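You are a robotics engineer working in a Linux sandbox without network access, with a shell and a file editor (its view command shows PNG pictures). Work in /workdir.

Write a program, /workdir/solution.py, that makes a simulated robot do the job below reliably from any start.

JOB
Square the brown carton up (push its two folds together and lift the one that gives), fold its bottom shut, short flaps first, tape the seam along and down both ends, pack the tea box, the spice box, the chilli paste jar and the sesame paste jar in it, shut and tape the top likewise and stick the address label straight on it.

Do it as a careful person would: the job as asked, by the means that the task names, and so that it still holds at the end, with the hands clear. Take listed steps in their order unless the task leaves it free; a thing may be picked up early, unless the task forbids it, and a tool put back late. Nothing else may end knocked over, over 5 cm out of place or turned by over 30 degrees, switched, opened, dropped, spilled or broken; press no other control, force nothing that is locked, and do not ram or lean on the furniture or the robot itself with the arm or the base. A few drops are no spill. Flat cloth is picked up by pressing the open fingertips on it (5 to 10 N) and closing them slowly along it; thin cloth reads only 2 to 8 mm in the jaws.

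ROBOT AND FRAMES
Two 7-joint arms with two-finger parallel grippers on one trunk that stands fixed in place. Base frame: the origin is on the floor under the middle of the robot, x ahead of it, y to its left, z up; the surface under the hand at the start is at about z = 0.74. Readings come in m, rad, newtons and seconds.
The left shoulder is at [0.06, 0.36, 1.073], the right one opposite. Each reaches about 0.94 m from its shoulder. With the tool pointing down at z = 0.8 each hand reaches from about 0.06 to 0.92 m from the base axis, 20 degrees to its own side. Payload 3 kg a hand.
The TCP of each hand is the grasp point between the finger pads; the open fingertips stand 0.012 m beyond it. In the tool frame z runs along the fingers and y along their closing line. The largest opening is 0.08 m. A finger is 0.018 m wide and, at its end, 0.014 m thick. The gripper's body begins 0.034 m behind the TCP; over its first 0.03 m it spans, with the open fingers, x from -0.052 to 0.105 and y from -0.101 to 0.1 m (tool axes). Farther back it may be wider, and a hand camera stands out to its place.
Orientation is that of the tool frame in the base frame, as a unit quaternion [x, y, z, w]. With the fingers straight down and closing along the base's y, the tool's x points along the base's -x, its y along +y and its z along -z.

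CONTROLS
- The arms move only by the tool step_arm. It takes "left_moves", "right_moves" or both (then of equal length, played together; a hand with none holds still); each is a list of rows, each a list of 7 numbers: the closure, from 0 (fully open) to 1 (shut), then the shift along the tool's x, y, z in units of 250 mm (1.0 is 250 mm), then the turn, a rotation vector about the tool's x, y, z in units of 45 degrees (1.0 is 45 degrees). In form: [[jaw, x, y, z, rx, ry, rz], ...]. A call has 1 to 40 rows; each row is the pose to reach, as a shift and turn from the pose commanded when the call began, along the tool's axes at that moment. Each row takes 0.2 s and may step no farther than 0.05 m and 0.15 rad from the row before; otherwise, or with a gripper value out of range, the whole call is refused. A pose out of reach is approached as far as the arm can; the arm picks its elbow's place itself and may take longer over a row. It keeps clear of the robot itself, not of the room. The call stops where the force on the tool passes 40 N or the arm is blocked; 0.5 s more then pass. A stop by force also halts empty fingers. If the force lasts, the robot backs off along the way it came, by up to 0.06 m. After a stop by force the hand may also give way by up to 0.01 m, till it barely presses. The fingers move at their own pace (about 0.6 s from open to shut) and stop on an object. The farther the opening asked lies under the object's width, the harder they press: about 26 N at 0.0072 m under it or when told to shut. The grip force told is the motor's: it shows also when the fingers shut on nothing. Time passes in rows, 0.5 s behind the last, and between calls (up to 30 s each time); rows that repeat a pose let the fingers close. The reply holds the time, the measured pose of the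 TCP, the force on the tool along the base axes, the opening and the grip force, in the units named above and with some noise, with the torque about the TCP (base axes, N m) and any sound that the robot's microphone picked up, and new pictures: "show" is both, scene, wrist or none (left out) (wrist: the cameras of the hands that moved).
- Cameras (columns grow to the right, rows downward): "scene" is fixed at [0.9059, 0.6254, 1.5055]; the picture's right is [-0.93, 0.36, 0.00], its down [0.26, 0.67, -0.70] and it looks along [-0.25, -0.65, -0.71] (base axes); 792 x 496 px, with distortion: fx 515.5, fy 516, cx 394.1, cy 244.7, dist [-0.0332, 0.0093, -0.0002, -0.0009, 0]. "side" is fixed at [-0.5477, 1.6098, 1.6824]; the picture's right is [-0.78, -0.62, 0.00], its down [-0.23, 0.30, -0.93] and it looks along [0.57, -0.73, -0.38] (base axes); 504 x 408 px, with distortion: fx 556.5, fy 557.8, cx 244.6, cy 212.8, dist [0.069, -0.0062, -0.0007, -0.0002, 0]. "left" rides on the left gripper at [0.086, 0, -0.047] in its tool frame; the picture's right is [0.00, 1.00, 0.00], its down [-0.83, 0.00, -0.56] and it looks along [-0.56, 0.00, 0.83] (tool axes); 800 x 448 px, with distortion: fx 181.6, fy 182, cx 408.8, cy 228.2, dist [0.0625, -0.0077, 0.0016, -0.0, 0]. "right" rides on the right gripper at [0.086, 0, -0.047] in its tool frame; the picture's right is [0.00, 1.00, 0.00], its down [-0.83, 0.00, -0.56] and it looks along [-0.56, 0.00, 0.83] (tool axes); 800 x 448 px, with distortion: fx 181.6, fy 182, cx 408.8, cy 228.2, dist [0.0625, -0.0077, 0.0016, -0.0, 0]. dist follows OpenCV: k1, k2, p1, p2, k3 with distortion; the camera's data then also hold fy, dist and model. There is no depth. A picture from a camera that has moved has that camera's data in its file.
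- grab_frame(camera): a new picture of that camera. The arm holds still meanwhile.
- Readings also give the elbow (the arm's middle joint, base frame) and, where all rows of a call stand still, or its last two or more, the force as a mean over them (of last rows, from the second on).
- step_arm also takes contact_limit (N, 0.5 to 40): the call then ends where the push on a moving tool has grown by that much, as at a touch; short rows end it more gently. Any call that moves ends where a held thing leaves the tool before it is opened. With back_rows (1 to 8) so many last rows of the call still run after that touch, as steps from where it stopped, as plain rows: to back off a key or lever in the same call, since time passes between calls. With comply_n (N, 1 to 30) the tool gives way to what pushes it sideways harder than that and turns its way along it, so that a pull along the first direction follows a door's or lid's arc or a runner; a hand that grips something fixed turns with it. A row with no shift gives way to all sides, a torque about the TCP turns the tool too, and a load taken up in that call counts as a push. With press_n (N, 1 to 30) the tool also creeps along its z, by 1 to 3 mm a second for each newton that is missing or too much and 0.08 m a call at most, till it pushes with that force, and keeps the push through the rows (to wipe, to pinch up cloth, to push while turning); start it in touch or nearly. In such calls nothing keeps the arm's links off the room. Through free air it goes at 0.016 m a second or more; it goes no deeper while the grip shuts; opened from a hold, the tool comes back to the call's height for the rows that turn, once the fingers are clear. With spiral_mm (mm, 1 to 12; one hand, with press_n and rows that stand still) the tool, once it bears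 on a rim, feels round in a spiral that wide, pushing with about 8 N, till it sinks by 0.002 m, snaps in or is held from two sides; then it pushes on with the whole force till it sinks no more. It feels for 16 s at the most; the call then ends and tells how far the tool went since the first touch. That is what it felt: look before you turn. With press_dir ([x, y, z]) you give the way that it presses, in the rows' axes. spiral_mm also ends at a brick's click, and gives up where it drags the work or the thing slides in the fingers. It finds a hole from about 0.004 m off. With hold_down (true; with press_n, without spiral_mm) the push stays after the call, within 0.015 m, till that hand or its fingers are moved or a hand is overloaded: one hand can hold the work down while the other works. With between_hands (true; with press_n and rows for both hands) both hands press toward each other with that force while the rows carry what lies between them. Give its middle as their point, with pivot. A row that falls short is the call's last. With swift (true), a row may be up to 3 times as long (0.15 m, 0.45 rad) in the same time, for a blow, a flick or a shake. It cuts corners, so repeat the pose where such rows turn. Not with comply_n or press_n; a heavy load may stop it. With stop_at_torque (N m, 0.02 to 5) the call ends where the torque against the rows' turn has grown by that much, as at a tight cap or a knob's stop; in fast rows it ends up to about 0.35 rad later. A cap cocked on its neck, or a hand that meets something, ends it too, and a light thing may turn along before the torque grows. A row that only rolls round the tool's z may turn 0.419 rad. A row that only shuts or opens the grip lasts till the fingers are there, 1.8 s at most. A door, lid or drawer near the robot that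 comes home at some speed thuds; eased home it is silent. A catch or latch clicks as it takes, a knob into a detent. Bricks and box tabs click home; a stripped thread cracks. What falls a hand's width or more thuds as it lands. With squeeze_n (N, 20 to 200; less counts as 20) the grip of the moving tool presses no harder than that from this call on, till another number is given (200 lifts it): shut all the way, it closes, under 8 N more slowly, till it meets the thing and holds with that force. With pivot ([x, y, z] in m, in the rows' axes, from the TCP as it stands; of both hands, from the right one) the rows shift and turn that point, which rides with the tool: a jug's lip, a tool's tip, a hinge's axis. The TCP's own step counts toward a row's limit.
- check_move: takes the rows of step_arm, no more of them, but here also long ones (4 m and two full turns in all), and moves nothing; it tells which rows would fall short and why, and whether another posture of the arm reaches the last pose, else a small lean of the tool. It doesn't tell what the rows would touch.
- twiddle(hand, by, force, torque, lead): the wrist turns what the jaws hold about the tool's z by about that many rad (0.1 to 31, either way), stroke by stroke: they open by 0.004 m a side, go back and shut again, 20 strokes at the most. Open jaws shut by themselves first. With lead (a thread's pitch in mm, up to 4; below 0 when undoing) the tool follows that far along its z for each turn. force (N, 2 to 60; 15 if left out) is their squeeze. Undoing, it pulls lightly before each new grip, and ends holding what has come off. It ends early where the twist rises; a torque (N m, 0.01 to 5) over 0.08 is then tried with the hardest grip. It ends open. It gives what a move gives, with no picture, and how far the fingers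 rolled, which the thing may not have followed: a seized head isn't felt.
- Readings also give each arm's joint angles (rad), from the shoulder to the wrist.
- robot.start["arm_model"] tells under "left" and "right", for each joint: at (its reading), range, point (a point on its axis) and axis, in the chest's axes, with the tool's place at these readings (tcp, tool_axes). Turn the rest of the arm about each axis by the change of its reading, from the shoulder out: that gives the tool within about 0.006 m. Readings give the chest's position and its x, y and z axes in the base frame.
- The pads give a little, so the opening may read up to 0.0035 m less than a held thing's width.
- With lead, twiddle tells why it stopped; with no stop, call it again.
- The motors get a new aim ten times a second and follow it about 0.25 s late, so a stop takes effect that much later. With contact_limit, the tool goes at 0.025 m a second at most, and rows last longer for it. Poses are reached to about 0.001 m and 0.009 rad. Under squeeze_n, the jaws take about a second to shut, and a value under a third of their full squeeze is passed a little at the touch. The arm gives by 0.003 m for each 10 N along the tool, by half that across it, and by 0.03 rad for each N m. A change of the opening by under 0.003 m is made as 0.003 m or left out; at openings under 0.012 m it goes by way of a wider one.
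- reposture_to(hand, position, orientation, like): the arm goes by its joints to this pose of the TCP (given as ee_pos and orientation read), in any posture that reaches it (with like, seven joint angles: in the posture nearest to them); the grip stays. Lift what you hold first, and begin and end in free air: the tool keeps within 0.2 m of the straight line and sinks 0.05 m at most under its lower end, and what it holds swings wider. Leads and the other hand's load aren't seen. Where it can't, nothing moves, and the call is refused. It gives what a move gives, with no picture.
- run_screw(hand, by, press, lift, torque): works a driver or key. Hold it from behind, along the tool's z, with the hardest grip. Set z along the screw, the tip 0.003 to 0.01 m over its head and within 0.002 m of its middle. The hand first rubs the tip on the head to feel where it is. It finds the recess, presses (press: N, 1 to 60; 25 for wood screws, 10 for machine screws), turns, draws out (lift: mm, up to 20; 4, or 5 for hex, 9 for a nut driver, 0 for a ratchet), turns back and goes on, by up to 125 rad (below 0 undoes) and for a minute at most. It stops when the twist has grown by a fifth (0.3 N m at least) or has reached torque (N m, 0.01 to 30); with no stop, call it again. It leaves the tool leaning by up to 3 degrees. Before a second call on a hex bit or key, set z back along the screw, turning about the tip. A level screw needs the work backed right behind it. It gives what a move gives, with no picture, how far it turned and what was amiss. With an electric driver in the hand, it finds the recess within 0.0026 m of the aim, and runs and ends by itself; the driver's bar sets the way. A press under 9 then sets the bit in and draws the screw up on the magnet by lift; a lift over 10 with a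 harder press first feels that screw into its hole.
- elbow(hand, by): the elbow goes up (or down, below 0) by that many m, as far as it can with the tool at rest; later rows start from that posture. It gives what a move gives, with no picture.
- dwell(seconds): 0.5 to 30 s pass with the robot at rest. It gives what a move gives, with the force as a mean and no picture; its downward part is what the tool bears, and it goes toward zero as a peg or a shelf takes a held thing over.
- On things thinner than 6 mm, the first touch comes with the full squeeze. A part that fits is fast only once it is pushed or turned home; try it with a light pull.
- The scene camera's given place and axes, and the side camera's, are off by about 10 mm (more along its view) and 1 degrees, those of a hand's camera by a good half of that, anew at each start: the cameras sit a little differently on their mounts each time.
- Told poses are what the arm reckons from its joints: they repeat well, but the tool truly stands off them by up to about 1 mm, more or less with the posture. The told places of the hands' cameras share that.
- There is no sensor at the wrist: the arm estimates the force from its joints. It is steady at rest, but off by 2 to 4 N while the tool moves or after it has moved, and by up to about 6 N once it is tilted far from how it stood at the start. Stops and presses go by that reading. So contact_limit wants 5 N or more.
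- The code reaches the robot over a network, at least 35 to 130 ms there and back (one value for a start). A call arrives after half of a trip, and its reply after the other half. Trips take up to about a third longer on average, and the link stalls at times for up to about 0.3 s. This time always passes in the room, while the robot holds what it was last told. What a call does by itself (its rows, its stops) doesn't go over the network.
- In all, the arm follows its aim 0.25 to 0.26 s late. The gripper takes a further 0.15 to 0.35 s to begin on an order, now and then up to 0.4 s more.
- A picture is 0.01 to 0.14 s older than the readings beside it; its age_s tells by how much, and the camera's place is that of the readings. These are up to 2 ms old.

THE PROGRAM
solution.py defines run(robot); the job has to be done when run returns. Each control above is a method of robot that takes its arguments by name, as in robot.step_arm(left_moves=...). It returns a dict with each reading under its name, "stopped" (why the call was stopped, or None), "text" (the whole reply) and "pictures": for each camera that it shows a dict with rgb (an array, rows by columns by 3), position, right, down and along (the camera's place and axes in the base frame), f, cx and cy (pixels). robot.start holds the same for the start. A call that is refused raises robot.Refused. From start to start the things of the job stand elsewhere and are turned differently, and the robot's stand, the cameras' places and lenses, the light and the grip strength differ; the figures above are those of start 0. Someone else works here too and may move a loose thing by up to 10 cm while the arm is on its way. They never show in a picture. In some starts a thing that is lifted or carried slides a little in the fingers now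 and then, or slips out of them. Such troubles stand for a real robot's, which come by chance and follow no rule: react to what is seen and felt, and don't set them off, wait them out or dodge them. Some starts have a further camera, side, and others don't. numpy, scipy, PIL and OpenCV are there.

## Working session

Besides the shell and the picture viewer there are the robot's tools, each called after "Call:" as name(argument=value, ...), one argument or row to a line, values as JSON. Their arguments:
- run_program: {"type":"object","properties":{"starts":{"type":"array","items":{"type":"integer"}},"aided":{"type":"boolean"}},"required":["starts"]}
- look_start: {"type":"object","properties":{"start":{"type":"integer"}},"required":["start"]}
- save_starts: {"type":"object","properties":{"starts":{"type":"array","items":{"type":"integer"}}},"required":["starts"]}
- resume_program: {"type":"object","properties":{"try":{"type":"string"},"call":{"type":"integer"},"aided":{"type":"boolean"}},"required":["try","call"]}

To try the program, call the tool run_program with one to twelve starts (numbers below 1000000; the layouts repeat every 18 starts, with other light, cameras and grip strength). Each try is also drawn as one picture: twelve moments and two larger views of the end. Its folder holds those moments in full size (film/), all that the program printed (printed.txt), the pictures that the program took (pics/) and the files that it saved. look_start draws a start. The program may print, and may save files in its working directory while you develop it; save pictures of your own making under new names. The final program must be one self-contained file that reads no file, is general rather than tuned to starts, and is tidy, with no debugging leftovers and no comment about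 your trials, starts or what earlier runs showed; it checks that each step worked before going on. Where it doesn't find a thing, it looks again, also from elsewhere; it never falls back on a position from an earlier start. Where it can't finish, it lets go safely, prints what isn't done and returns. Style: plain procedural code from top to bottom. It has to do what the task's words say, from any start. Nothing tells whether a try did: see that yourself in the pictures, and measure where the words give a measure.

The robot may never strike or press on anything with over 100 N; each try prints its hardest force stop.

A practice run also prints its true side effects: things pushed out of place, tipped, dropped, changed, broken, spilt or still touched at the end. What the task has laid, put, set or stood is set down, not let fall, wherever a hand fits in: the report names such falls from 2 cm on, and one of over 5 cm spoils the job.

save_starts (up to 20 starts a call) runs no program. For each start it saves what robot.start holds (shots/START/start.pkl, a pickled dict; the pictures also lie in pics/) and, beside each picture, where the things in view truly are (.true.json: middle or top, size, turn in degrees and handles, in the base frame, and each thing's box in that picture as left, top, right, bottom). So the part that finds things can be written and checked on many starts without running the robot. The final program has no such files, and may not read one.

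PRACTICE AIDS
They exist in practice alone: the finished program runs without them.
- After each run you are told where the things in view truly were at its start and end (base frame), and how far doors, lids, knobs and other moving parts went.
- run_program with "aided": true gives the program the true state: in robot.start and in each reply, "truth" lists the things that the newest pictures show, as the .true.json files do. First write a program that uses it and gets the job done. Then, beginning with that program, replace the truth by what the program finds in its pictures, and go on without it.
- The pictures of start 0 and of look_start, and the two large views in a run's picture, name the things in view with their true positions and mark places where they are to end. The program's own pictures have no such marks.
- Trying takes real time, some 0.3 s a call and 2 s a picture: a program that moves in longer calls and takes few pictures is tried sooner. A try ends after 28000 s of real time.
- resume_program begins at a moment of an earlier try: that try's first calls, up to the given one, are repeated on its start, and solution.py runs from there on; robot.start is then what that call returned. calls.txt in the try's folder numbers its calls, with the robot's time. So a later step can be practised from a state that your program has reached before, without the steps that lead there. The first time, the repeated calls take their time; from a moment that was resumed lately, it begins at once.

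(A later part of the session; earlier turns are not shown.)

```bash
cd /workdir && wc -l src/*.py && cat b.py && cat dev/devtail.py && cat sm.sh lg.sh ed.py off.py
```

```text
  191 src/a_base.py
  145 src/b_cam.py
  139 src/c_see.py
  157 src/d_things.py
  273 src/e_steps.py
  214 src/f_flaps.py
  318 src/g_tape.py
 1437 total
"""b.py FIRST LAST [run dir] [scene=1,2] [x=extra.py]: builds the development solution"""
import sys, glob, pickle, base64, py_compile
a = [x for x in sys.argv[1:] if '=' not in x]; o = dict(x.split('=') for x in sys.argv[1:] if '=' in x)
saved = ''
if len(a) > 2:
    m = pickle.load(open(f'/workdir/runs/{a[2]}/marks.pkl', 'rb'))[int(o.get('mark', a[0]))]; saved = base64.b64encode(m).decode(); print('resume at call', pickle.loads(m)['calls'])
s = ''.join(open(f).read() for f in sorted(glob.glob('/workdir/src/*.py')))
if 'x' in o: s += '\n' + open(o['x']).read()
s += f"\nFIRST, LAST, SAVED, SCENE = {a[0]}, {a[1]}, '{saved}', [{o.get('scene', '')}]\n" + open('/workdir/dev/devtail.py').read()
open('/workdir/solution.py', 'w').write(s); py_compile.compile('/workdir/solution.py', doraise=True)


# ======== development harness
import pickle, traceback, io, contextlib, base64
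np.set_printoptions(precision=3, suppress=True, linewidth=200)
DEV = {'n': 0, 'T': {}, 'R': {}}
def mm(v): return ','.join('%.0f' % (1000 * x) for x in v)
def truth_line(r):
    T = {t['name']: t for t in r.get('truth') or []}
    DEV['T'].update(T); out = []
    if 'brown carton' in T: t = T['brown carton']; out.append(f"C{mm(t['centre'])} y{t['yaw']:.0f} t{t['tilt']}")
    if 'address label' in T and DEV.get('label'): t = T['address label']; return ' '.join(out) + f" L{mm(t['centre'])} y{t['yaw']} t{t['tilt']} z{mm(t['foot_top_z'])}"
    if 'brown carton inside' in T: out.append('I' + mm(T['brown carton inside']['top']))
    a = {''.join(w[0] for w in n.split()[2:]): t['now'] for n, t in T.items() if 'now' in t}
    w = a.get('lw', a.get('rw', 180 - a.get('bw', np.nan)))
    return ' '.join(out) + ' w%.0f' % w + ''.join(f' {e}:' + '/'.join('%.0f' % a[k + e + 'f'] if k + e + 'f' in a else '.' for k in 'fblr') for e in 'bt') if a else ' '.join(out)
class Spy:
    def __init__(self, robot): self.robot = robot; self.start = robot.start; self.Refused = robot.Refused
    def __getattr__(self, name):
        def call(**kw):
            if DEV.get('scene') and name == 'step_arm' and 'show' not in kw: kw['show'] = 'scene'
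            r = getattr(self.robot, name)(**kw); DEV['n'] += 1
            if r.get('pictures'): DEV['R'][DEV['n']] = ({**r, 'pictures': {c: {k: v for k, v in p.items() if k != 'rgb'} for c, p in r['pictures'].items()}}, pickle.dumps({k: v for k, v in state.items() if k not in ('robot', 'reply', 'views')}))
            hs = [h for h in HANDS if h + '_moves' in kw or kw.get('hand') == h or np.linalg.norm(r[h + '_wrist_force']) > 7]
            extra = [l for l in r['text'].split('\n') if l and not l.startswith(('t:', 'left_', 'right_', 'chest', 'left joints', 'right joints', 'stops so'))]
            def one(h):
                e = vec(*r[h + '_ee_pos']) - aim(h)[0]
                return f"{h[0]}:{mm(r[h + '_ee_pos'])}" + (f" e{mm(e)}" if abs(e).max() > .0015 else '') + f" F{mm(vec(*r[h + '_wrist_force']) / 1000)} w{r[h + '_width'] * 1000:.0f}" + (' q' + ','.join('%.1f' % q for q in r[h + '_joint angles']) + ' el' + mm(r[h + '_elbow']) if abs(r[h + '_elbow'][1]) > .6 or abs(r[h + '_joint angles'][4]) > 2.4 or abs(r[h + '_joint angles'][6] + .785) > 2.6 or r[h + '_joint angles'][5] < 0 else '')
            if not DEV.get('label') and 'held' in state and .018 < r['right_width'] < .035 and 'right' in hs:
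                p, R = vec(*r['right_ee_pos']), Rotation.from_quat(r['right_orientation']).as_matrix()
                extra.append('rol' + mm((p + R @ (state['held'][0] + state['held'][1] @ ROLLER) - on_carton(0, 0, 0)) @ rot(Z, state['carton']['pose'][2])) + ' T%.2f' % r['right_torque'][1])
            print(f"[{DEV['n']}]", '' if name == 'step_arm' else name, *map(one, hs), '!!' + '; '.join(extra)[:150] if extra else '', '|' + truth_line(r) if kw.get('show') and r.get('truth') else '')
            return r
        return call
def spy_on(fname, key=None):
    f = globals()[fname]
    def g(views, *a):
        res = f(views, *a); c = state.get('carton')
        if fname == 'find_carton': txt = f"{res is not None} {mm(c['pose'][:2])} y{c['pose'][2]:.1f} sk{c.get('skew', 0):.1f} " + '/'.join('%.0f' % c['flaps'][k] for k in FLAPS)
        else: txt = 'None' if res is None else mm(res[:2]) + ' ' + ' '.join('%.1f' % x for x in res[2:])
        t = DEV['T'].get(key or a[0])
        print('  *', fname[5:], a[0] if not key else '', txt, '(' + ' '.join('%.0f' % (100 * x) for x in state.get('note', ())) + ')', f"true {mm(t.get('centre', t.get('top')))} y{t['yaw']:.0f} t{t.get('tilt', '')}" if t else '', truth_line(state['reply']).split(' w')[-1] if fname in ('find_carton', 'find_tube') else '')
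        return res
    globals()[fname] = g
for _f, _k in (('find_good', None), ('find_flat', 'brown carton'), ('find_tube', 'brown carton'), ('find_carton', 'brown carton inside'), ('find_gun', 'red tape gun'), ('find_label', 'address label')): spy_on(_f, _k)
real_run, real_begin = run, begin
def run(robot):
    buf = io.StringIO(); marks = {}
    def mark(i): marks.setdefault(i, pickle.dumps({**{k: v for k, v in state.items() if k not in ('robot', 'reply', 'views')}, 'calls': DEV['n']}))
    def dev_begin(robot):
        real_begin(robot)
        if SAVED:
            s = pickle.loads(base64.b64decode(SAVED)); DEV['n'] = s.pop('calls'); state.update(s)
    def wrapped(i, name, step):
        def go():
            mark(i); print(f"=== {i} {name} t={state['reply']['t']}"); DEV['scene'] = i in SCENE; DEV['label'] = 'label' in name
            try: step()
            except Exception:
                print('failed', ' < '.join(f'{f.name}:{f.lineno}' for f in traceback.extract_tb(__import__('sys').exc_info()[2])[::-1][:4]), traceback.format_exc().strip().split('\n')[-1][:100]); raise
            mark(i + 1)
        return go
    globals()['begin'] = dev_begin
    STEPS[:] = [(name, wrapped(i, name, step)) for i, (name, step) in enumerate(STEPS)][FIRST:LAST + 1]
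    with contextlib.redirect_stdout(buf):
        try: real_run(Spy(robot))
        except Exception: print('crashed', traceback.format_exc())
    open('log.txt', 'w').write(buf.getvalue()); pickle.dump(marks, open('marks.pkl', 'wb')); pickle.dump(DEV['R'], open('replies.pkl', 'wb'))
#!/bin/bash
# sm.sh RUN : troubles of every start of a run
for d in $(ls -d /workdir/runs/$1* | sort -V); do echo "## $(basename $d)"; awk '/^=== /{s=$2} /stopped|thud|leant|out of reach|left the|crack|^[a-zA-Z]|None|False/{ if ($0 !~ /changed by as much|^Trying/) print s": "$0}' $d/log.txt | sed 's/  */ /g; s/ |C.*//; s/ q-\?[0-9][^ ]* el[^ ]*//g; s/Not done.*//; /tape [0-9]/s/ \([0-9]\)[0-9]*/\1/g' | cut -c1-${2:-170} | head -${3:-14}; done
#!/bin/bash
# lg.sh RUN [from [to]] : brief log, or the full log of these steps
f=$(ls -d /workdir/runs/$1* | sort -V | tail -1)/log.txt
if [ -z "$2" ]; then grep -E '^===|!!|^  \*|^[a-z]' $f | grep -v 'heard: rip' | sed 's/  */ /g' | cut -c1-200; else awk -v a=$2 -v b=${3:-$2} '/^=== [0-9]/{s=$2} s>=a&&s<=b' $f | sed 's/  */ /g' | cut -c1-230; fi
import re
def setfn(name, text, p='src/e_steps.py'):
    p = '/workdir/' + p; s = open(p).read()
    m = re.search(r'^def ' + name + r'\(.*?(?=\n\n\n|\Z)', s, re.S | re.M); assert m, name
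    open(p, 'w').write(s[:m.start()] + text.strip('\n') + (s[m.end():] or '\n'))
def rep(a, b, p='src/e_steps.py'):
    p = '/workdir/' + p; s = open(p).read(); assert s.count(a) == 1, (s.count(a), a)
    open(p, 'w').write(s.replace(a, b))
import glob, json, pickle, time, sys, os
from PIL import Image
for f in sorted(glob.glob('/workdir/src/[a-g]_*.py')): exec(compile(open(f).read(), f, 'exec'))
np.set_printoptions(precision=4, suppress=True, linewidth=200)
def pic(path):
    c = json.load(open(path.replace('.png', '.json'))); c['rgb'] = np.array(Image.open(path).convert('RGB')); return c
def survey_views(s):
    d = f'/workdir/runs/026_start{s}'
    out = pickle.load(open(d + '/o.pkl', 'rb'))
    state['mount'] = {h: np.zeros(6) for h in HANDS}
    views = []; T = {}
    for f, (tr, poses) in zip(sorted(glob.glob(d + '/pics/*_left.png')), out):
        r = {'pictures': {h: pic(f.replace('left', h)) for h in HANDS}}
        for h in HANDS: r.update({h + '_ee_pos': poses[h][0], h + '_orientation': Rotation.from_matrix(poses[h][1]).as_quat(), h + '_width': .08})
        state['reply'] = r; views += take_views(HANDS)
        T.update({t['name']: t for t in tr})
    return views, T
STARTS = [18, 19, 20, 21, 25, 27, 28, 30, 31, 32, 33, 35]
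def save(ims, cols, name='a.jpg', sc=1):
    ims = [np.uint8(np.clip(i if i.ndim == 3 else np.dstack([i] * 3), 0, 255)) for i in ims]
    if sc != 1: ims = [cv2.resize(i, None, fx=sc, fy=sc, interpolation=cv2.INTER_AREA if sc < 1 else cv2.INTER_CUBIC) for i in ims]
    h = max(i.shape[0] for i in ims); w = max(i.shape[1] for i in ims)
    W = np.zeros((h * ((len(ims) + cols - 1) // cols), w * cols, 3), 'uint8')
    for k, i in enumerate(ims): W[h * (k // cols):h * (k // cols) + i.shape[0], w * (k % cols):w * (k % cols) + i.shape[1]] = i
    Image.fromarray(W).save('/workdir/pics/' + name, quality=88); print(W.shape)
def overlay(view, solids, colours, span=4, pad=25, size=400):
    e, n = find_outline(view, solids, colours, span)
    p = project(view, np.vstack(solids)); lo = np.clip(p.min(0) - pad, 0, [790, 440]).astype(int); hi = np.clip(p.max(0) + pad, lo + 8, [800, 448]).astype(int)
    k = size / max(hi - lo)
    im = cv2.resize(np.uint8(255 * (view['rgb'][lo[1]:hi[1], lo[0]:hi[0]] / 255) ** .75 * (.6 + .4 * view['clear'][lo[1]:hi[1], lo[0]:hi[0], None])), None, fx=k, fy=k, interpolation=cv2.INTER_CUBIC)
    f = lambda q: np.int32((q - lo + .5) * k)
    for s in solids: cv2.polylines(im, [cv2.convexHull(f(project(view, s)))], True, (0, 255, 255), 1)
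    for q in e[:, 5:]: cv2.circle(im, tuple(map(int, f(q))), 2, (255, 0, 255), -1)
    return im
def ready(s):
    views, T = survey_views(s); state['mount'] = pickle.load(open('/workdir/mounts.pkl', 'rb'))[s]; views = views[2:]
    for v in views: update_view(v)
    balance(views)
    from truth import truth
    return views, {**truth(s % 18), **T}
def tp(t, dy=0): return vec(*t['centre'][:2], t['yaw'] + dy)
def abv(v, p):
    c = sample(v, v['rgb'], np.array([[p]]))[0, 0]; i = c / state['grey'][v['hand']] + .04
    return '%d,%d,%d=%.2f %.2f %.1f' % (*c, np.log(i[0] / i[1]), np.log(i[1] / i[2]), i.max())
def at_call(run, *calls):
    """views of these calls of a run; state is that of the last one"""
    d = sorted(glob.glob(f'/workdir/runs/{run}*'))[-1]; R = pickle.load(open(d + '/replies.pkl', 'rb')); views = []
    for n in calls:
        r, s = R[n]; state.update(pickle.loads(s)); hands = [h for h in HANDS if h in r['pictures']]
        for h in hands:
            k = [m for m in sorted(R) if h in R[m][0]['pictures']]; fs = sorted(glob.glob(f'{d}/pics/*_{h}.png'), key=lambda f: int(os.path.basename(f).split('_')[0]))[-len(k):]
            r['pictures'][h]['rgb'] = np.array(Image.open(fs[k.index(n)]).convert('RGB'))
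        state['reply'] = r; views += take_views(hands)
    return views
def true(name): return next((t for t in state['reply'].get('truth', []) if t['name'] == name), None)
```

```bash
cd /workdir && cat src/a_base.py src/b_cam.py
```

```text
"""Sets up the flat carton, tapes its bottom, packs it, tapes its top and sticks the label on it.

Lengths are in metres, angles in degrees, places in the base frame.
"""
import cv2
import numpy as np
from scipy.optimize import least_squares
from scipy.spatial.transform import Rotation

TABLE = 0.74
HANDS = ('left', 'right')
SIDE = {'left': 1, 'right': -1}
X, Y, Z = np.eye(3)

state = {}


# ---------------------------------------------------------------- geometry

def vec(*values):
    return np.array(values, float)


def unit(v):
    return v / np.linalg.norm(v, axis=-1, keepdims=True)


def sin(angle):
    return np.sin(np.radians(angle))


def cos(angle):
    return np.cos(np.radians(angle))


def wrap(angle, period=360):
    return (angle + period / 2) % period - period / 2


def rot(axis, angle):
    return Rotation.from_rotvec(axis * np.radians(angle)).as_matrix()


def down(yaw=0):
    """Tool axes with the fingers pointing down; at yaw 0 the hand camera is on the robot's side."""
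    return rot(Z, yaw) @ np.diag([-1.0, 1.0, -1.0])


def bearing(hand, point):
    """Direction of a point as seen from that arm's shoulder."""
    return np.degrees(np.arctan2(point[1] - 0.36 * SIDE[hand], point[0] - 0.06))


# ---------------------------------------------------------------- moving

def measured(hand):
    reply = state['reply']
    return vec(*reply[hand + '_ee_pos']), Rotation.from_quat(reply[hand + '_orientation']).as_matrix()


def force(hand):
    return vec(*state['reply'][hand + '_wrist_force'])


def opening(hand):
    return state['reply'][hand + '_width']


def aim(hand):
    """The (position, axes, jaw) that the hand was last told to take."""
    return state['aim'][hand]


def accept_pose(hand):
    state['aim'][hand] = (*measured(hand), aim(hand)[2])


def interpolate(paths, speed, turn):
    """Cuts the hands' waypoints into rows of equal number; None in a waypoint keeps that value."""
    now = {hand: aim(hand) for hand in paths}
    rows = {hand: [] for hand in paths}
    for index in range(max(map(len, paths.values()))):
        goals, turns, count = {}, {}, 1
        for hand, path in paths.items():
            given = (*path[min(index, len(path) - 1)], None, None)
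            goals[hand] = tuple(old if new is None else new for old, new in zip(now[hand], given))
            turns[hand] = Rotation.from_matrix(now[hand][1].T @ goals[hand][1]).as_rotvec()
            pace = min(speed, 0.12 if goals[hand][0][2] < TABLE + 0.07 else 0.245)
            count = max(count, np.linalg.norm(goals[hand][0] - now[hand][0]) / (0.2 * pace),
                        np.linalg.norm(turns[hand]) / min(0.145, 0.2 * turn))
        for share in np.linspace(0, 1, int(np.ceil(count - 1e-6)) + 1)[1:]:
            for hand, (position, axes, _) in now.items():
                rows[hand].append((position + share * (goals[hand][0] - position),
                                   axes @ Rotation.from_rotvec(share * turns[hand]).as_matrix(), goals[hand][2]))
        now = goals
    return rows


def try_move(left=None, right=None, speed=0.22, turn=0.72, hold=0, show=None, **options):
    """Moves the hands through waypoints (position, axes, jaw). Returns why they stopped short, or None."""
    paths = {hand: [path] if isinstance(path, tuple) else path
             for hand, path in zip(HANDS, (left, right)) if path is not None}
    rows = {hand: poses + poses[-1:] * hold for hand, poses in interpolate(paths, speed, turn).items()}
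    while any(rows.values()):
        steps = {}
        for hand, poses in rows.items():
            origin, base, _ = aim(hand)
            steps[hand] = np.array([[jaw, *(base.T @ (position - origin) / 0.25),
                                     *(Rotation.from_matrix(base.T @ axes).as_rotvec(degrees=True) / 45)]
                                    for position, axes, jaw in poses[:40]])
        count = min(np.cumprod(np.linalg.norm(step[:, 4:], axis=1) < 2.9).sum() for step in steps.values())
        arguments = {hand + '_moves': step[:count].tolist() for hand, step in steps.items()}
        for hand, poses in rows.items():
            state['aim'][hand], rows[hand] = poses[count - 1], poses[count:]
        if show and not any(rows.values()):
            arguments['show'] = show
        reply = state['reply'] = state['robot'].step_arm(**arguments, **options)
        stopped = reply['stopped'] or ('a pose was out of reach' if 'out of reach' in reply['text'] else None)
        if stopped:
            for hand in rows:
                accept_pose(hand)
            return stopped
    return None


def move(**arguments):
    stopped = try_move(**arguments)
    if stopped:
        raise RuntimeError(stopped)


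def move_both(path, **arguments):
    """Moves each hand through the waypoints that path(hand) gives."""
    move(**{hand: path(hand) for hand in HANDS}, **arguments)


def shifted(pose, by, jaw=None):
    return pose[0] + by, pose[1], pose[2] if jaw is None else jaw


def at_height(pose, height):
    return shifted(pose, Z * (height - pose[0][2]))


def heading(axes):
    return np.degrees(np.arctan2(-axes[1, 0], -axes[0, 0]))


def twist(hand, position, axes):
    """How far a downward hand's last joint is from the middle of its range, which ends at 164 degrees."""
    return wrap(heading(axes) - bearing(hand, position) + 45 * SIDE[hand])


def stretch(hand, position, axes):
    """Distance from the shoulder to the wrist, which cannot pass 0.72."""
    arm = position - 0.207 * axes[:, 2] - vec(0.06, 0.36 * SIDE[hand], 1.073)
    return np.linalg.norm(arm - 0.088 * unit(arm - (arm @ axes[:, 2]) * axes[:, 2]))


def route(hand, goal):
    """Waypoints to a goal that turn a downward hand the way its last joint allows."""
    position, axes, _ = aim(hand)
    turn = twist(hand, *goal[:2]) + bearing(hand, goal[0]) - twist(hand, position, axes) - bearing(hand, position)
    return [((position + goal[0]) / 2, down(heading(axes) + turn / 2), goal[2]), goal] if abs(turn) > 150 else [goal]


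def reposture(hand, pose):
    """Takes a downward pose in free air by way of the joints, with the elbow over the arm and the wrist unwound."""
    position, axes, _ = pose
    like = [np.radians(-SIDE[hand] * bearing(hand, position)), 0.2, 0, 1.9, 0, 1.0,
            np.radians(SIDE[hand] * twist(hand, position, axes) - 45)]
    try:
        state['reply'] = state['robot'].reposture_to(hand=hand, position=position.tolist(), like=list(map(float, like)),
                                                     orientation=Rotation.from_matrix(axes).as_quat().tolist())
    except state['robot'].Refused:
        return
    state['aim'][hand] = position, axes, aim(hand)[2]
    if state['reply']['stopped']:
        accept_pose(hand)


def relax(hand):
    """Brings the elbow back where it has wandered sideways."""
    if abs(state['reply'][hand + '_joint angles'][2]) > 0.55:
        reposture(hand, aim(hand))


def begin(robot):
    state.clear()
    state.update(robot=robot, reply=robot.start, mount={hand: np.zeros(6) for hand in HANDS}, packed=set())
    state['aim'] = {hand: (*measured(hand), 0.0) for hand in HANDS}


# ---------------------------------------------------------------- hand cameras

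def block(low, high):
    """The eight corners of an axis-parallel block."""
    return np.array([[x, y, z] for x in (low[0], high[0]) for y in (low[1], high[1]) for z in (low[2], high[2])])


def drum(x, y, radius, low, high):
    """Points on the two rims of an upright cylinder."""
    return np.array([[x + radius * cos(a), y + radius * sin(a), z] for a in range(0, 360, 15) for z in (low, high)])


def hand_solids(hand):
    """Generous convex solids around the fingers, the gripper's body, the camera and the wrist."""
    position, axes = measured(hand)
    half = opening(hand) / 2
    finger = np.vstack([block((-0.012, half - 0.003, 0.015), (0.012, half + 0.018, -0.01)),
                        block((-0.014, half - 0.003, -0.025), (0.014, half + 0.03, -0.04))])
    solids = [finger, finger * [1, -1, 1], block((-0.055, -0.105, -0.036), (0.034, 0.105, -0.13)),
              block((0.1, -0.03, -0.05), (0.12, 0.03, -0.12)), drum(0, 0, 0.06, -0.11, -0.28)]
    return [position + solid @ axes.T for solid in solids]


def camera(view):
    """Place and axes (right, down, along) of a view, corrected for how the camera sits on its mount."""
    error = state['mount'][view['hand']]
    return view['place'] + view['axes'] @ error[:3], view['axes'] @ Rotation.from_rotvec(error[3:]).as_matrix()


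def project(view, points):
    local = (points - view['camera'][0]) @ view['camera'][1]
    return local[..., :2] / np.maximum(local[..., 2:], 0.004) * view['focal'] + view['centre']


def draw(view, solids):
    """Mask of the pixels that the convex solids cover."""
    mask = np.zeros(view['rgb'].shape[:2], np.uint8)
    for solid in solids:
        if ((solid - view['camera'][0]) @ view['camera'][1][:, 2]).min() > 0.004:
            cv2.fillConvexPoly(mask, cv2.convexHull(np.int32(project(view, solid) * 16)), 1, shift=4)
    return mask > 0


def update_view(view):
    view['camera'] = camera(view)
    view['clear'] = view['covered'] & ~draw(view, view['hands'])


def take_views(hands):
    """The undistorted pictures of these hands' cameras from the last reply, with the own and an empty other hand masked."""
    views = []
    for hand in hands:
        picture = state['reply']['pictures'][hand]
        lens = np.array([[picture['f'], 0, picture['cx']], [0, picture.get('fy', picture['f']), picture['cy']], [0, 0, 1]])
        size = picture['rgb'].shape[1::-1]
        u, v = cv2.initUndistortRectifyMap(lens, vec(*picture.get('dist', [0] * 5)), None, lens, size, cv2.CV_32FC1)
        axes = Rotation.from_matrix(np.column_stack([picture[key] for key in ('right', 'down', 'along')])).as_matrix()
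        views.append(dict(hand=hand, place=vec(*picture['position']), axes=axes, focal=np.diag(lens)[:2],
                          centre=lens[:2, 2], rgb=cv2.remap(np.ascontiguousarray(picture['rgb']), u, v, cv2.INTER_CUBIC),
                          covered=(u > 1) & (v > 2) & (u < size[0] - 2) & (v < size[1] - 2),
                          hands=[solid for each in HANDS if each == hand or aim(each)[2] < 1 for solid in hand_solids(each)]))
        update_view(views[-1])
    return views


def look(**poses):
    """Moves the named hands to these poses and returns their views."""
    move(**{hand: route(hand, pose) for hand, pose in poses.items()}, hold=1, show='wrist')
    for hand in poses:
        if aim(hand)[2] < 1:
            accept_pose(hand)
    return take_views(poses)


def sample(view, image, points):
    """An image's values where a grid of points falls in the view."""
    pixels = np.float32(np.clip(project(view, points), -9, 9999))
    return cv2.remap(np.float32(image), pixels[..., 0], pixels[..., 1], cv2.INTER_LINEAR)


def features(view, axes):
    """Directions (camera axes) and descriptors of the features seen when the view is turned to look along axes."""
    steps = np.arange(-400, 400) / 230
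    grid = np.stack([*np.meshgrid(steps, steps[100:-100]), np.ones((600, 800))], -1) @ axes.T + view['camera'][0]
    grey = np.uint8(255 * (sample(view, view['rgb'][..., 1], grid) / 255) ** 0.7)
    usable = cv2.erode(np.uint8(sample(view, view['clear'], grid) > 0.99), np.ones((13, 13), np.uint8))
    sift = cv2.SIFT_create(600, contrastThreshold=0.02, enable_precise_upscale=True)
    points = {point.pt: cv2.KeyPoint(*point.pt, point.size, 0, 0, point.octave)
              for point in sift.detect(grey, usable) if point.size < 12}
    if len(points) < 3:
        return None
    points, descriptors = sift.compute(grey, list(points.values()))
    directions = np.array([[(point.pt[0] - 400) / 230, (point.pt[1] - 300) / 230, 1] for point in points])
    return unit(directions) @ axes.T @ view['camera'][1], descriptors


def match_features(views):
    """Features seen in two views, as arrays of both views' numbers and of both directions."""
    numbers, directions = [], []
    for tilt in (0, -55, 70):
        found = [(number, *seen) for number, view in enumerate(views) if (seen := features(view, rot(Y, tilt) @ down(90)))]
        for count, (first, rays, descriptors) in enumerate(found):
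            for second, other_rays, other_descriptors in found[:count]:
                for best, runner_up in cv2.BFMatcher().knnMatch(descriptors, other_descriptors, 2):
                    if best.distance < 0.7 * runner_up.distance:
                        numbers.append((first, second))
                        directions.append((rays[best.queryIdx], other_rays[best.trainIdx]))
    return np.array(numbers), np.array(directions)


def calibrate(views, matches, flat=None):
    """Finds how both cameras sit on their mounts, and returns the places of the features.

    The two rays to a feature must meet and, where the flat carton's pose is given, its print must lie at its true height.
    """
    numbers, directions = matches
    spread = np.tile([0.005] * 3 + [0.01] * 3, 2)

    def meet(errors):
        state['mount'] = dict(zip(HANDS, np.split(errors * spread, 2)))
        places, axes = (np.array(part)[numbers] for part in zip(*map(camera, views)))
        a, b = np.einsum('nkij,nkj->kni', axes, directions)
        base, normal = places[:, 1] - places[:, 0], np.cross(a, b)
        angles = (normal * unit(base)).sum(1) / np.sqrt(2.02 - (a * unit(base)).sum(1) ** 2 - (b * unit(base)).sum(1) ** 2)
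        depth = (np.cross(base, b) * normal).sum(1) / ((normal ** 2).sum(1) + 1e-9)
        return angles, places[:, 0] + a * depth[:, None], np.linalg.norm(normal, axis=1)

    def misses(errors):
        angles, points, _ = meet(errors)
        return np.concatenate([angles, 1.5 * (points[printed, 2] - TABLE - 0.0125), errors * 0.0007])

    errors = np.concatenate([state['mount'][hand] for hand in HANDS]) / spread
    angles, points, parallax = meet(errors)
    printed = np.zeros(len(angles), bool)
    if flat is not None:
        local = (points - placed([0, -0.075, 0.0125], flat)) @ rot(Z, flat[2])
        printed = (abs(local) < [0.045, 0.08, 0.025]).all(1) & (abs(angles) < 0.004) & (parallax > 0.3)
    for scale in (0.01, 0.004, 0.002):
        errors = least_squares(misses, errors, loss='cauchy', f_scale=scale, max_nfev=30).x
    angles, points, parallax = meet(errors)
    for view in views:
        update_view(view)
    return points[(abs(angles) < 0.003) & (parallax > 0.2)]
```

```bash
cd /workdir && cat src/e_steps.py
```

```text
# ---------------------------------------------------------------- looking round

def fingertips_on(point, normal, axes, jaw=1, gap=0):
    """The pose at which the fingertips stand gap off a surface with that outward normal."""
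    gap += (0.054 - 0.04 * jaw) * abs(normal @ axes[:, 1]) + 0.0087 * abs(normal @ axes[:, 0])
    return point + gap * normal - 0.0123 * axes[:, 2], axes, jaw


def leaning(hand, yaw, lean):
    """Axes of a hand that reaches in from its own side with the fingers side by side and the camera outside."""
    return rot(Z, yaw) @ rot(X, -SIDE[hand] * lean) @ down(-90 * SIDE[hand])


def look_from_sides(around, height):
    views = look(**{hand: (vec(around[0] - 0.02, around[1] + 0.15 * SIDE[hand], height), leaning(hand, 0, 12), 0)
                    for hand in HANDS})
    for hand in HANDS:
        relax(hand)
    return views


def look_for(name, find, around, height):
    """Looks at a place from both sides till find() answers, higher up each time."""
    for rise in (0, 0.05, 0.1):
        found = find(look_from_sides(around[:2] - vec(rise, 0), height + rise))
        if found is not None:
            return found
    raise RuntimeError(f'the {name} is not to be seen as it should be')


def survey():
    """Calibrates the cameras, finds all things, and picks the places to work at and to keep the goods."""
    move_both(lambda hand: at_height(aim(hand), max(1.04, aim(hand)[0][2])))
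    views = []
    for rise in (0, 0.07):
        for x, y, z, lean, yaw in ((0.52, 0.23, 1.1, 0, 0), (0.66, 0.16, 1.04, 0, 85), (0.66, 0.19, 1.08, 0, 170),
                                   (0.6, 0.23, 1.04, 20, 90), (0.66, 0.22, 1.04, 0, 0)):
            views += look(**{hand: (vec(x - rise, side * y, z + rise), rot(X, -side * lean) @ down(-side * yaw), 0)
                             for hand, side in SIDE.items()})
        matches = match_features(views[-10:])
        calibrate(views[-10:], matches)
        balance(views)
        points = calibrate(views[-10:], matches, find_flat(views[-10:], (0.62, -0.05), 0.35))
        for view in views:
            update_view(view)
        places = {name: find_good(views, name, (0.65, 0.1), 0.45) for name in GOODS}
        places.update({'carton': find_flat(views, (0.62, -0.05), 0.35), 'tape gun': find_gun(views, (0.65, -0.25), 0.45),
                       'label': find_label(views, (0.75, -0.25), 0.45)})
        missing = [name for name, pose in places.items() if pose is None]
        if not missing:
            break
    else:
        raise RuntimeError('not found: ' + ', '.join(missing))
    y = max(0.03, placed(np.vstack(GUN), places['tape gun'])[:, 1].max() + 0.4, places['label'][1] + 0.4)
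    x = max(0.56, find_table_edge(views, y) + 0.137)
    state['spots'] = dict(crosswise=vec(x, y, 0), lengthwise=vec(x, y, -10), taping=vec(x, max(0.03, y - 0.15), 70 * (0.575 - x)))
    front = max(0.48, find_table_edge(views, y + 0.6) + 0.075)
    state['bays'] = [vec(front + dx, y + dy) for dy in (0.645, 0.54) for dx in (0.1, 0)]
    board = points[(abs(points - [0.95, 0, TABLE + 0.17]) < [0.35, 0.3, 0.08]).all(1)]
    state['board'] = np.median(board[:, 0] - 0.36 * (board[:, 2] - TABLE)) if len(board) > 20 else np.inf
    state['places'] = places


# ---------------------------------------------------------------- handling the goods

def jaw_for(width):
    return max(0.0, 1 - width / 0.08)


def clearance(name, grasp):
    """How far the hand stays from the other goods and from the leaflet's board at this grasp."""
    position, axes, jaw = grasp
    half = 0.04 * (1 - jaw)
    hand = [(x, side * (half + y), z) for side in (1, -1) for x in (-0.009, 0.009)
            for y, z in ((0, 0.012), (0.014, 0.012), (0, -0.015), (0.02, -0.015))]
    hand += [(x, y, z) for x in (-0.03, 0.03) for y in np.linspace(-0.1, 0.1, 9) for z in (-0.04, -0.11)]
    hand += [(x, y, z) for y in (-0.02, 0.02) for x, z in ((-0.053, -0.045), (0.095, -0.05), (0.115, -0.07))]
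    points = position + np.array(hand) @ axes.T
    gaps = [state['board'] + 0.36 * (points[:, 2] - TABLE) - points[:, 0] - 0.01]
    for other in GOODS.keys() - {name}:
        pose, size = state['places'][other], vec(*GOODS[other][:3]) / 2
        local = abs((points - placed(Z * size[2], pose)) @ rot(Z, pose[2]))
        if size[0] == size[1]:
            local[:, 0], local[:, 1] = np.hypot(local[:, 0], local[:, 1]), 0
        gaps.append((local - size).max(1))
    return np.min(gaps)


def choose_grasp(name, depth, across_only):
    """The left hand's best grasp, and the good's yaw relative to the hand's."""
    length, width, height = GOODS[name][:3]
    pose, options = state['places'][name], []
    position = placed(Z * (height - depth), pose)
    for turn in range(0, 360, 10 if length == width else 180 if across_only else 90):
        span = length if turn % 180 == 90 else width
        for tilt in (0, 10, -10, 18, -18, 25, -25, 32, -32):
            grasp = position, down(pose[2] + turn) @ rot(Y, tilt), jaw_for(span + 0.018)
            if stretch('left', position + Z * 0.1, grasp[1]) > 0.702 or abs(twist('left', *grasp[:2])) > 145:
                continue
            travel = np.degrees(Rotation.from_matrix(aim('left')[1].T @ grasp[1]).magnitude())
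            cost = abs(tilt) + travel / 12 + 600 * (span - width) - 6000 * min(0.012, clearance(name, grasp))
            options.append((cost, grasp, turn))
    if not options:
        raise RuntimeError(f'the {name} is out of reach')
    return min(options, key=lambda option: option[0])[1:]


def seek(hand, name, find):
    """Finds a thing that isn't where it was, looking from farther off and from several sides."""
    around = state['places'][name]
    beyond = np.linalg.norm(around[:2] - [0.06, 0.36 * SIDE[hand]]) - 0.7
    for back, yaw in ((0.05, 0), (0.12, -60), (0.12, 50)):
        spot = vec(*around[:2], 1.08) - rot(Z, bearing(hand, around)) @ X * max(back, beyond)
        pose = find(look(**{hand: (spot, down(yaw * SIDE[hand]), 0)}), around)
        if pose is not None:
            state['places'][name] = pose
            return
    raise RuntimeError(f'the {name} is not to be found')


def carry(path, **options):
    """Moves the left hand with what it holds. Tells whether that is still in the fingers."""
    width = opening('left')
    return not try_move(left=path, **options) and opening('left') > width - 0.008


def pick_good(name, depth, across_only):
    """Takes a good with the left hand, after a close look, and lifts it. Returns the grasp and the good's turn in it."""
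    for _ in range(6):
        grasp, _ = choose_grasp(name, depth, across_only)
        move(left=route('left', at_height(grasp, max(aim('left')[0][2] - 0.1, TABLE + 0.15))))
        pose = find_good(look(left=at_height(shifted(grasp, 0, 0), TABLE + 0.125)), name, state['places'][name], 0.03)
        if pose is None:
            seek('left', name, lambda views, around: find_good(views, name, around, 0.3))
            continue
        state['places'][name] = pose
        grasp, turn = choose_grasp(name, depth, across_only)
        move(left=route('left', at_height(grasp, TABLE + 0.11)))
        if not try_move(left=grasp, speed=0.06):
            try_move(left=shifted(grasp, 0, 1), hold=3, squeeze_n=20)
        span = GOODS[name][0 if turn % 180 == 90 else 1]
        if abs(opening('left') - span) < 0.007 and carry(shifted(grasp, Z * 0.1, 1), speed=0.1):
            return grasp, turn
        move(left=[(None, None, grasp[2])] * 4 + [at_height(grasp, TABLE + 0.17)])
    raise RuntimeError(f'the {name} does not stay in the fingers')


def set_down(name, pose):
    """Lowers the held good till it stands, lets go and lifts the hand away. Tells whether it was still held."""
    held = carry(shifted(pose, Z * 0.015), speed=0.08)
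    if held:
        try_move(left=pose, speed=0.025, contact_limit=7)
    jaw = jaw_for(opening('left') + 0.009)
    move(left=[(None, None, jaw)] * 3 + [shifted(aim('left'), Z * 0.1, jaw)], speed=0.15)
    return held


def clear_goods():
    """Stands the goods aside, out of the way of the arms."""
    waiting = list(GOODS)
    for bay in state['bays']:
        name = max(waiting, key=lambda name: clearance(name, choose_grasp(name, 0.016, False)[0]))
        waiting.remove(name)
        for _ in range(3):
            grasp, turn = pick_good(name, 0.016, False)
            yaw = state['places'][name][2] + turn
            wide = turn % 180 == 90 and 'box' in name
            goal = min((0, 180) if wide else (-90, 90), key=lambda angle: abs(wrap(angle - yaw)) + 90 * (angle > 0))
            pose = vec(*bay, grasp[0][2]), rot(Z, goal - yaw) @ grasp[1], 1
            if carry(route('left', shifted(pose, Z * 0.1))):
                set_down(name, pose)
                state['places'][name] = vec(*bay, 90)
                break
            state['places'][name] = vec(*aim('left')[0][:2], 0)
            seek('left', name, lambda views, around: find_good(views, name, around, 0.3))
        else:
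            raise RuntimeError(f'the {name} could not be stood aside')


# ---------------------------------------------------------------- opening the carton

def look_at_flat():
    around = state['places']['carton']
    state['places']['carton'] = look_for('flat carton', lambda views: find_flat(views, around, 0.15), around, TABLE + 0.26)
    return state['places']['carton']


def slide_flat():
    """Slides the flat carton to the working place under the fingertips of both hands."""
    goal = state['spots']['crosswise'] - Y * 0.075
    for _ in range(6):
        pose = look_at_flat()
        if np.linalg.norm((pose - goal)[:2]) < 0.015 and abs(pose[2]) < 5:
            return
        turn = np.clip(pose[2], -90, 90)
        start = np.clip(pose[2], -45, 45)

        def touch(hand, share, height):
            yaw = start - turn * share
            return fingertips_on(placed((0, 0.11 * SIDE[hand], height), (*(pose + (goal - pose) * share)[:2], yaw)),
                                 Z, leaning(hand, yaw, 3), 0.5)

        move_both(lambda hand: touch(hand, 0, 0.035))
        move_both(lambda hand: touch(hand, 0, 0.006), speed=0.04)
        move_both(lambda hand: [touch(hand, share, 0.006) for share in np.linspace(0, 1, 12)] + [touch(hand, 1, 0.006), touch(hand, 1, 0.04)],
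                  speed=0.12, turn=0.5)
    raise RuntimeError('the flat carton does not follow the fingers')


def square_up():
    """Pushes the two folds together, lifts the right one over and past upright, and lets it spring back square."""
    flat = state['places']['carton']
    tube, peak = vec(*placed(Y * 0.075, flat)[:2], flat[2], 2), 136
    for _ in range(4):
        def edge_at(hand, y, z, lean):
            axes = leaning(hand, tube[2], lean)
            return placed((0, y, z), tube) - axes @ vec(-0.0087, 0, 0.0123), axes, 0

        def push(hand, angle, slack=0):
            if hand == 'left':
                y = np.interp(angle, (12, 40, 83, 90, 105, 120, 136, 150), (0.098, 0.102, 0.107, 0.116, 0.137, 0.165, 0.25, 0.28))
                return edge_at(hand, y + slack, np.interp(angle, (30, 90), (0.003, 0.012)), np.interp(angle, (30, 80), (8, 30)))
            radius = slack + np.interp(angle, (12, 40, 90, 120), (0.143, 0.145, 0.146, 0.148))
            return edge_at(hand, -0.105 - radius * cos(angle), 0.0035 + radius * sin(angle),
                           np.interp(angle, (0, 40, 90, 136), (22, 28, 25, 10)))

        start = tube[3] if tube[3] > 10 else 2
        move_both(lambda hand: [at_height(push(hand, start, 0.02), aim(hand)[0][2] - 0.05), shifted(push(hand, start, 0.02), Z * 0.03)])
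        move_both(lambda hand: push(hand, start, 0.017), speed=0.05)
        move_both(lambda hand: push(hand, start), speed=0.02)
        move_both(lambda hand: [push(hand, angle) for angle in np.linspace(start, peak, 34)], speed=0.1, hold=6)
        move(right=[push('right', angle, 0.012) for angle in np.linspace(peak - 6, 66, 10)], speed=0.1)
        move_both(lambda hand: at_height(aim(hand), TABLE + 0.22))
        around = tube
        tube = look_for('opened carton', lambda views: find_tube(views, around), around, TABLE + 0.3)
        if tube[3] > 73:
            state['tube'] = tube
            return
        peak += 5 * (tube[3] > 55)
    raise RuntimeError('the carton does not stay square')


def between_hands(hand, middle, yaw, roll, half, jaw, droop=0):
    """A level hand's pose with its fingertips flat on a wall, half off the middle; roll turns it about the line of push."""
    outward = rot(Z, yaw) @ Y * SIDE[hand]
    axes = rot(Z, yaw) @ rot(Y, roll) @ rot(X, -90 * SIDE[hand]) @ down() @ rot(Y, -droop * sin(roll))
    return fingertips_on(middle + outward * half, outward, axes, jaw)


def turn_hands_down():
    for hand in HANDS:
        reposture(hand, (aim(hand)[0] + vec(0, 0.05 * SIDE[hand], 0.03), leaning(hand, 0, 12), 0))


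def stand_up():
    """Takes the lying carton between the hands and stands it bottom up."""
    tube = state['tube']
    start, end = placed((0, -0.106 * cos(tube[3]), 0.108), tube), placed((0.03, 0, 0.127), state['spots']['crosswise'])

    def grip(hand, middle, share, half=0.105):
        return between_hands(hand, middle, tube[2] * (1 - share), 90 * share, half, 0.45, 5)

    move_both(lambda hand: grip(hand, start + Z * 0.14, 0, 0.15))
    move_both(lambda hand: grip(hand, start, 0, 0.135), speed=0.12)
    move_both(lambda hand: grip(hand, start, 0), speed=0.04, hold=2)
    move_both(lambda hand: [grip(hand, start + Z * 0.085, 0), grip(hand, end + Z * 0.05, 1)], speed=0.1, turn=0.5)
    move_both(lambda hand: grip(hand, end, 1), speed=0.05)
    move_both(lambda hand: [grip(hand, end, 1, 0.112), grip(hand, end, 1, 0.14), grip(hand, end + Z * 0.18, 1, 0.15)], speed=0.15)
    turn_hands_down()
    state['carton'] = dict(pose=state['spots']['crosswise'], lengthwise=False, middle=0.126, flaps=dict.fromkeys(FLAPS, 0))
    look_at_carton()
```

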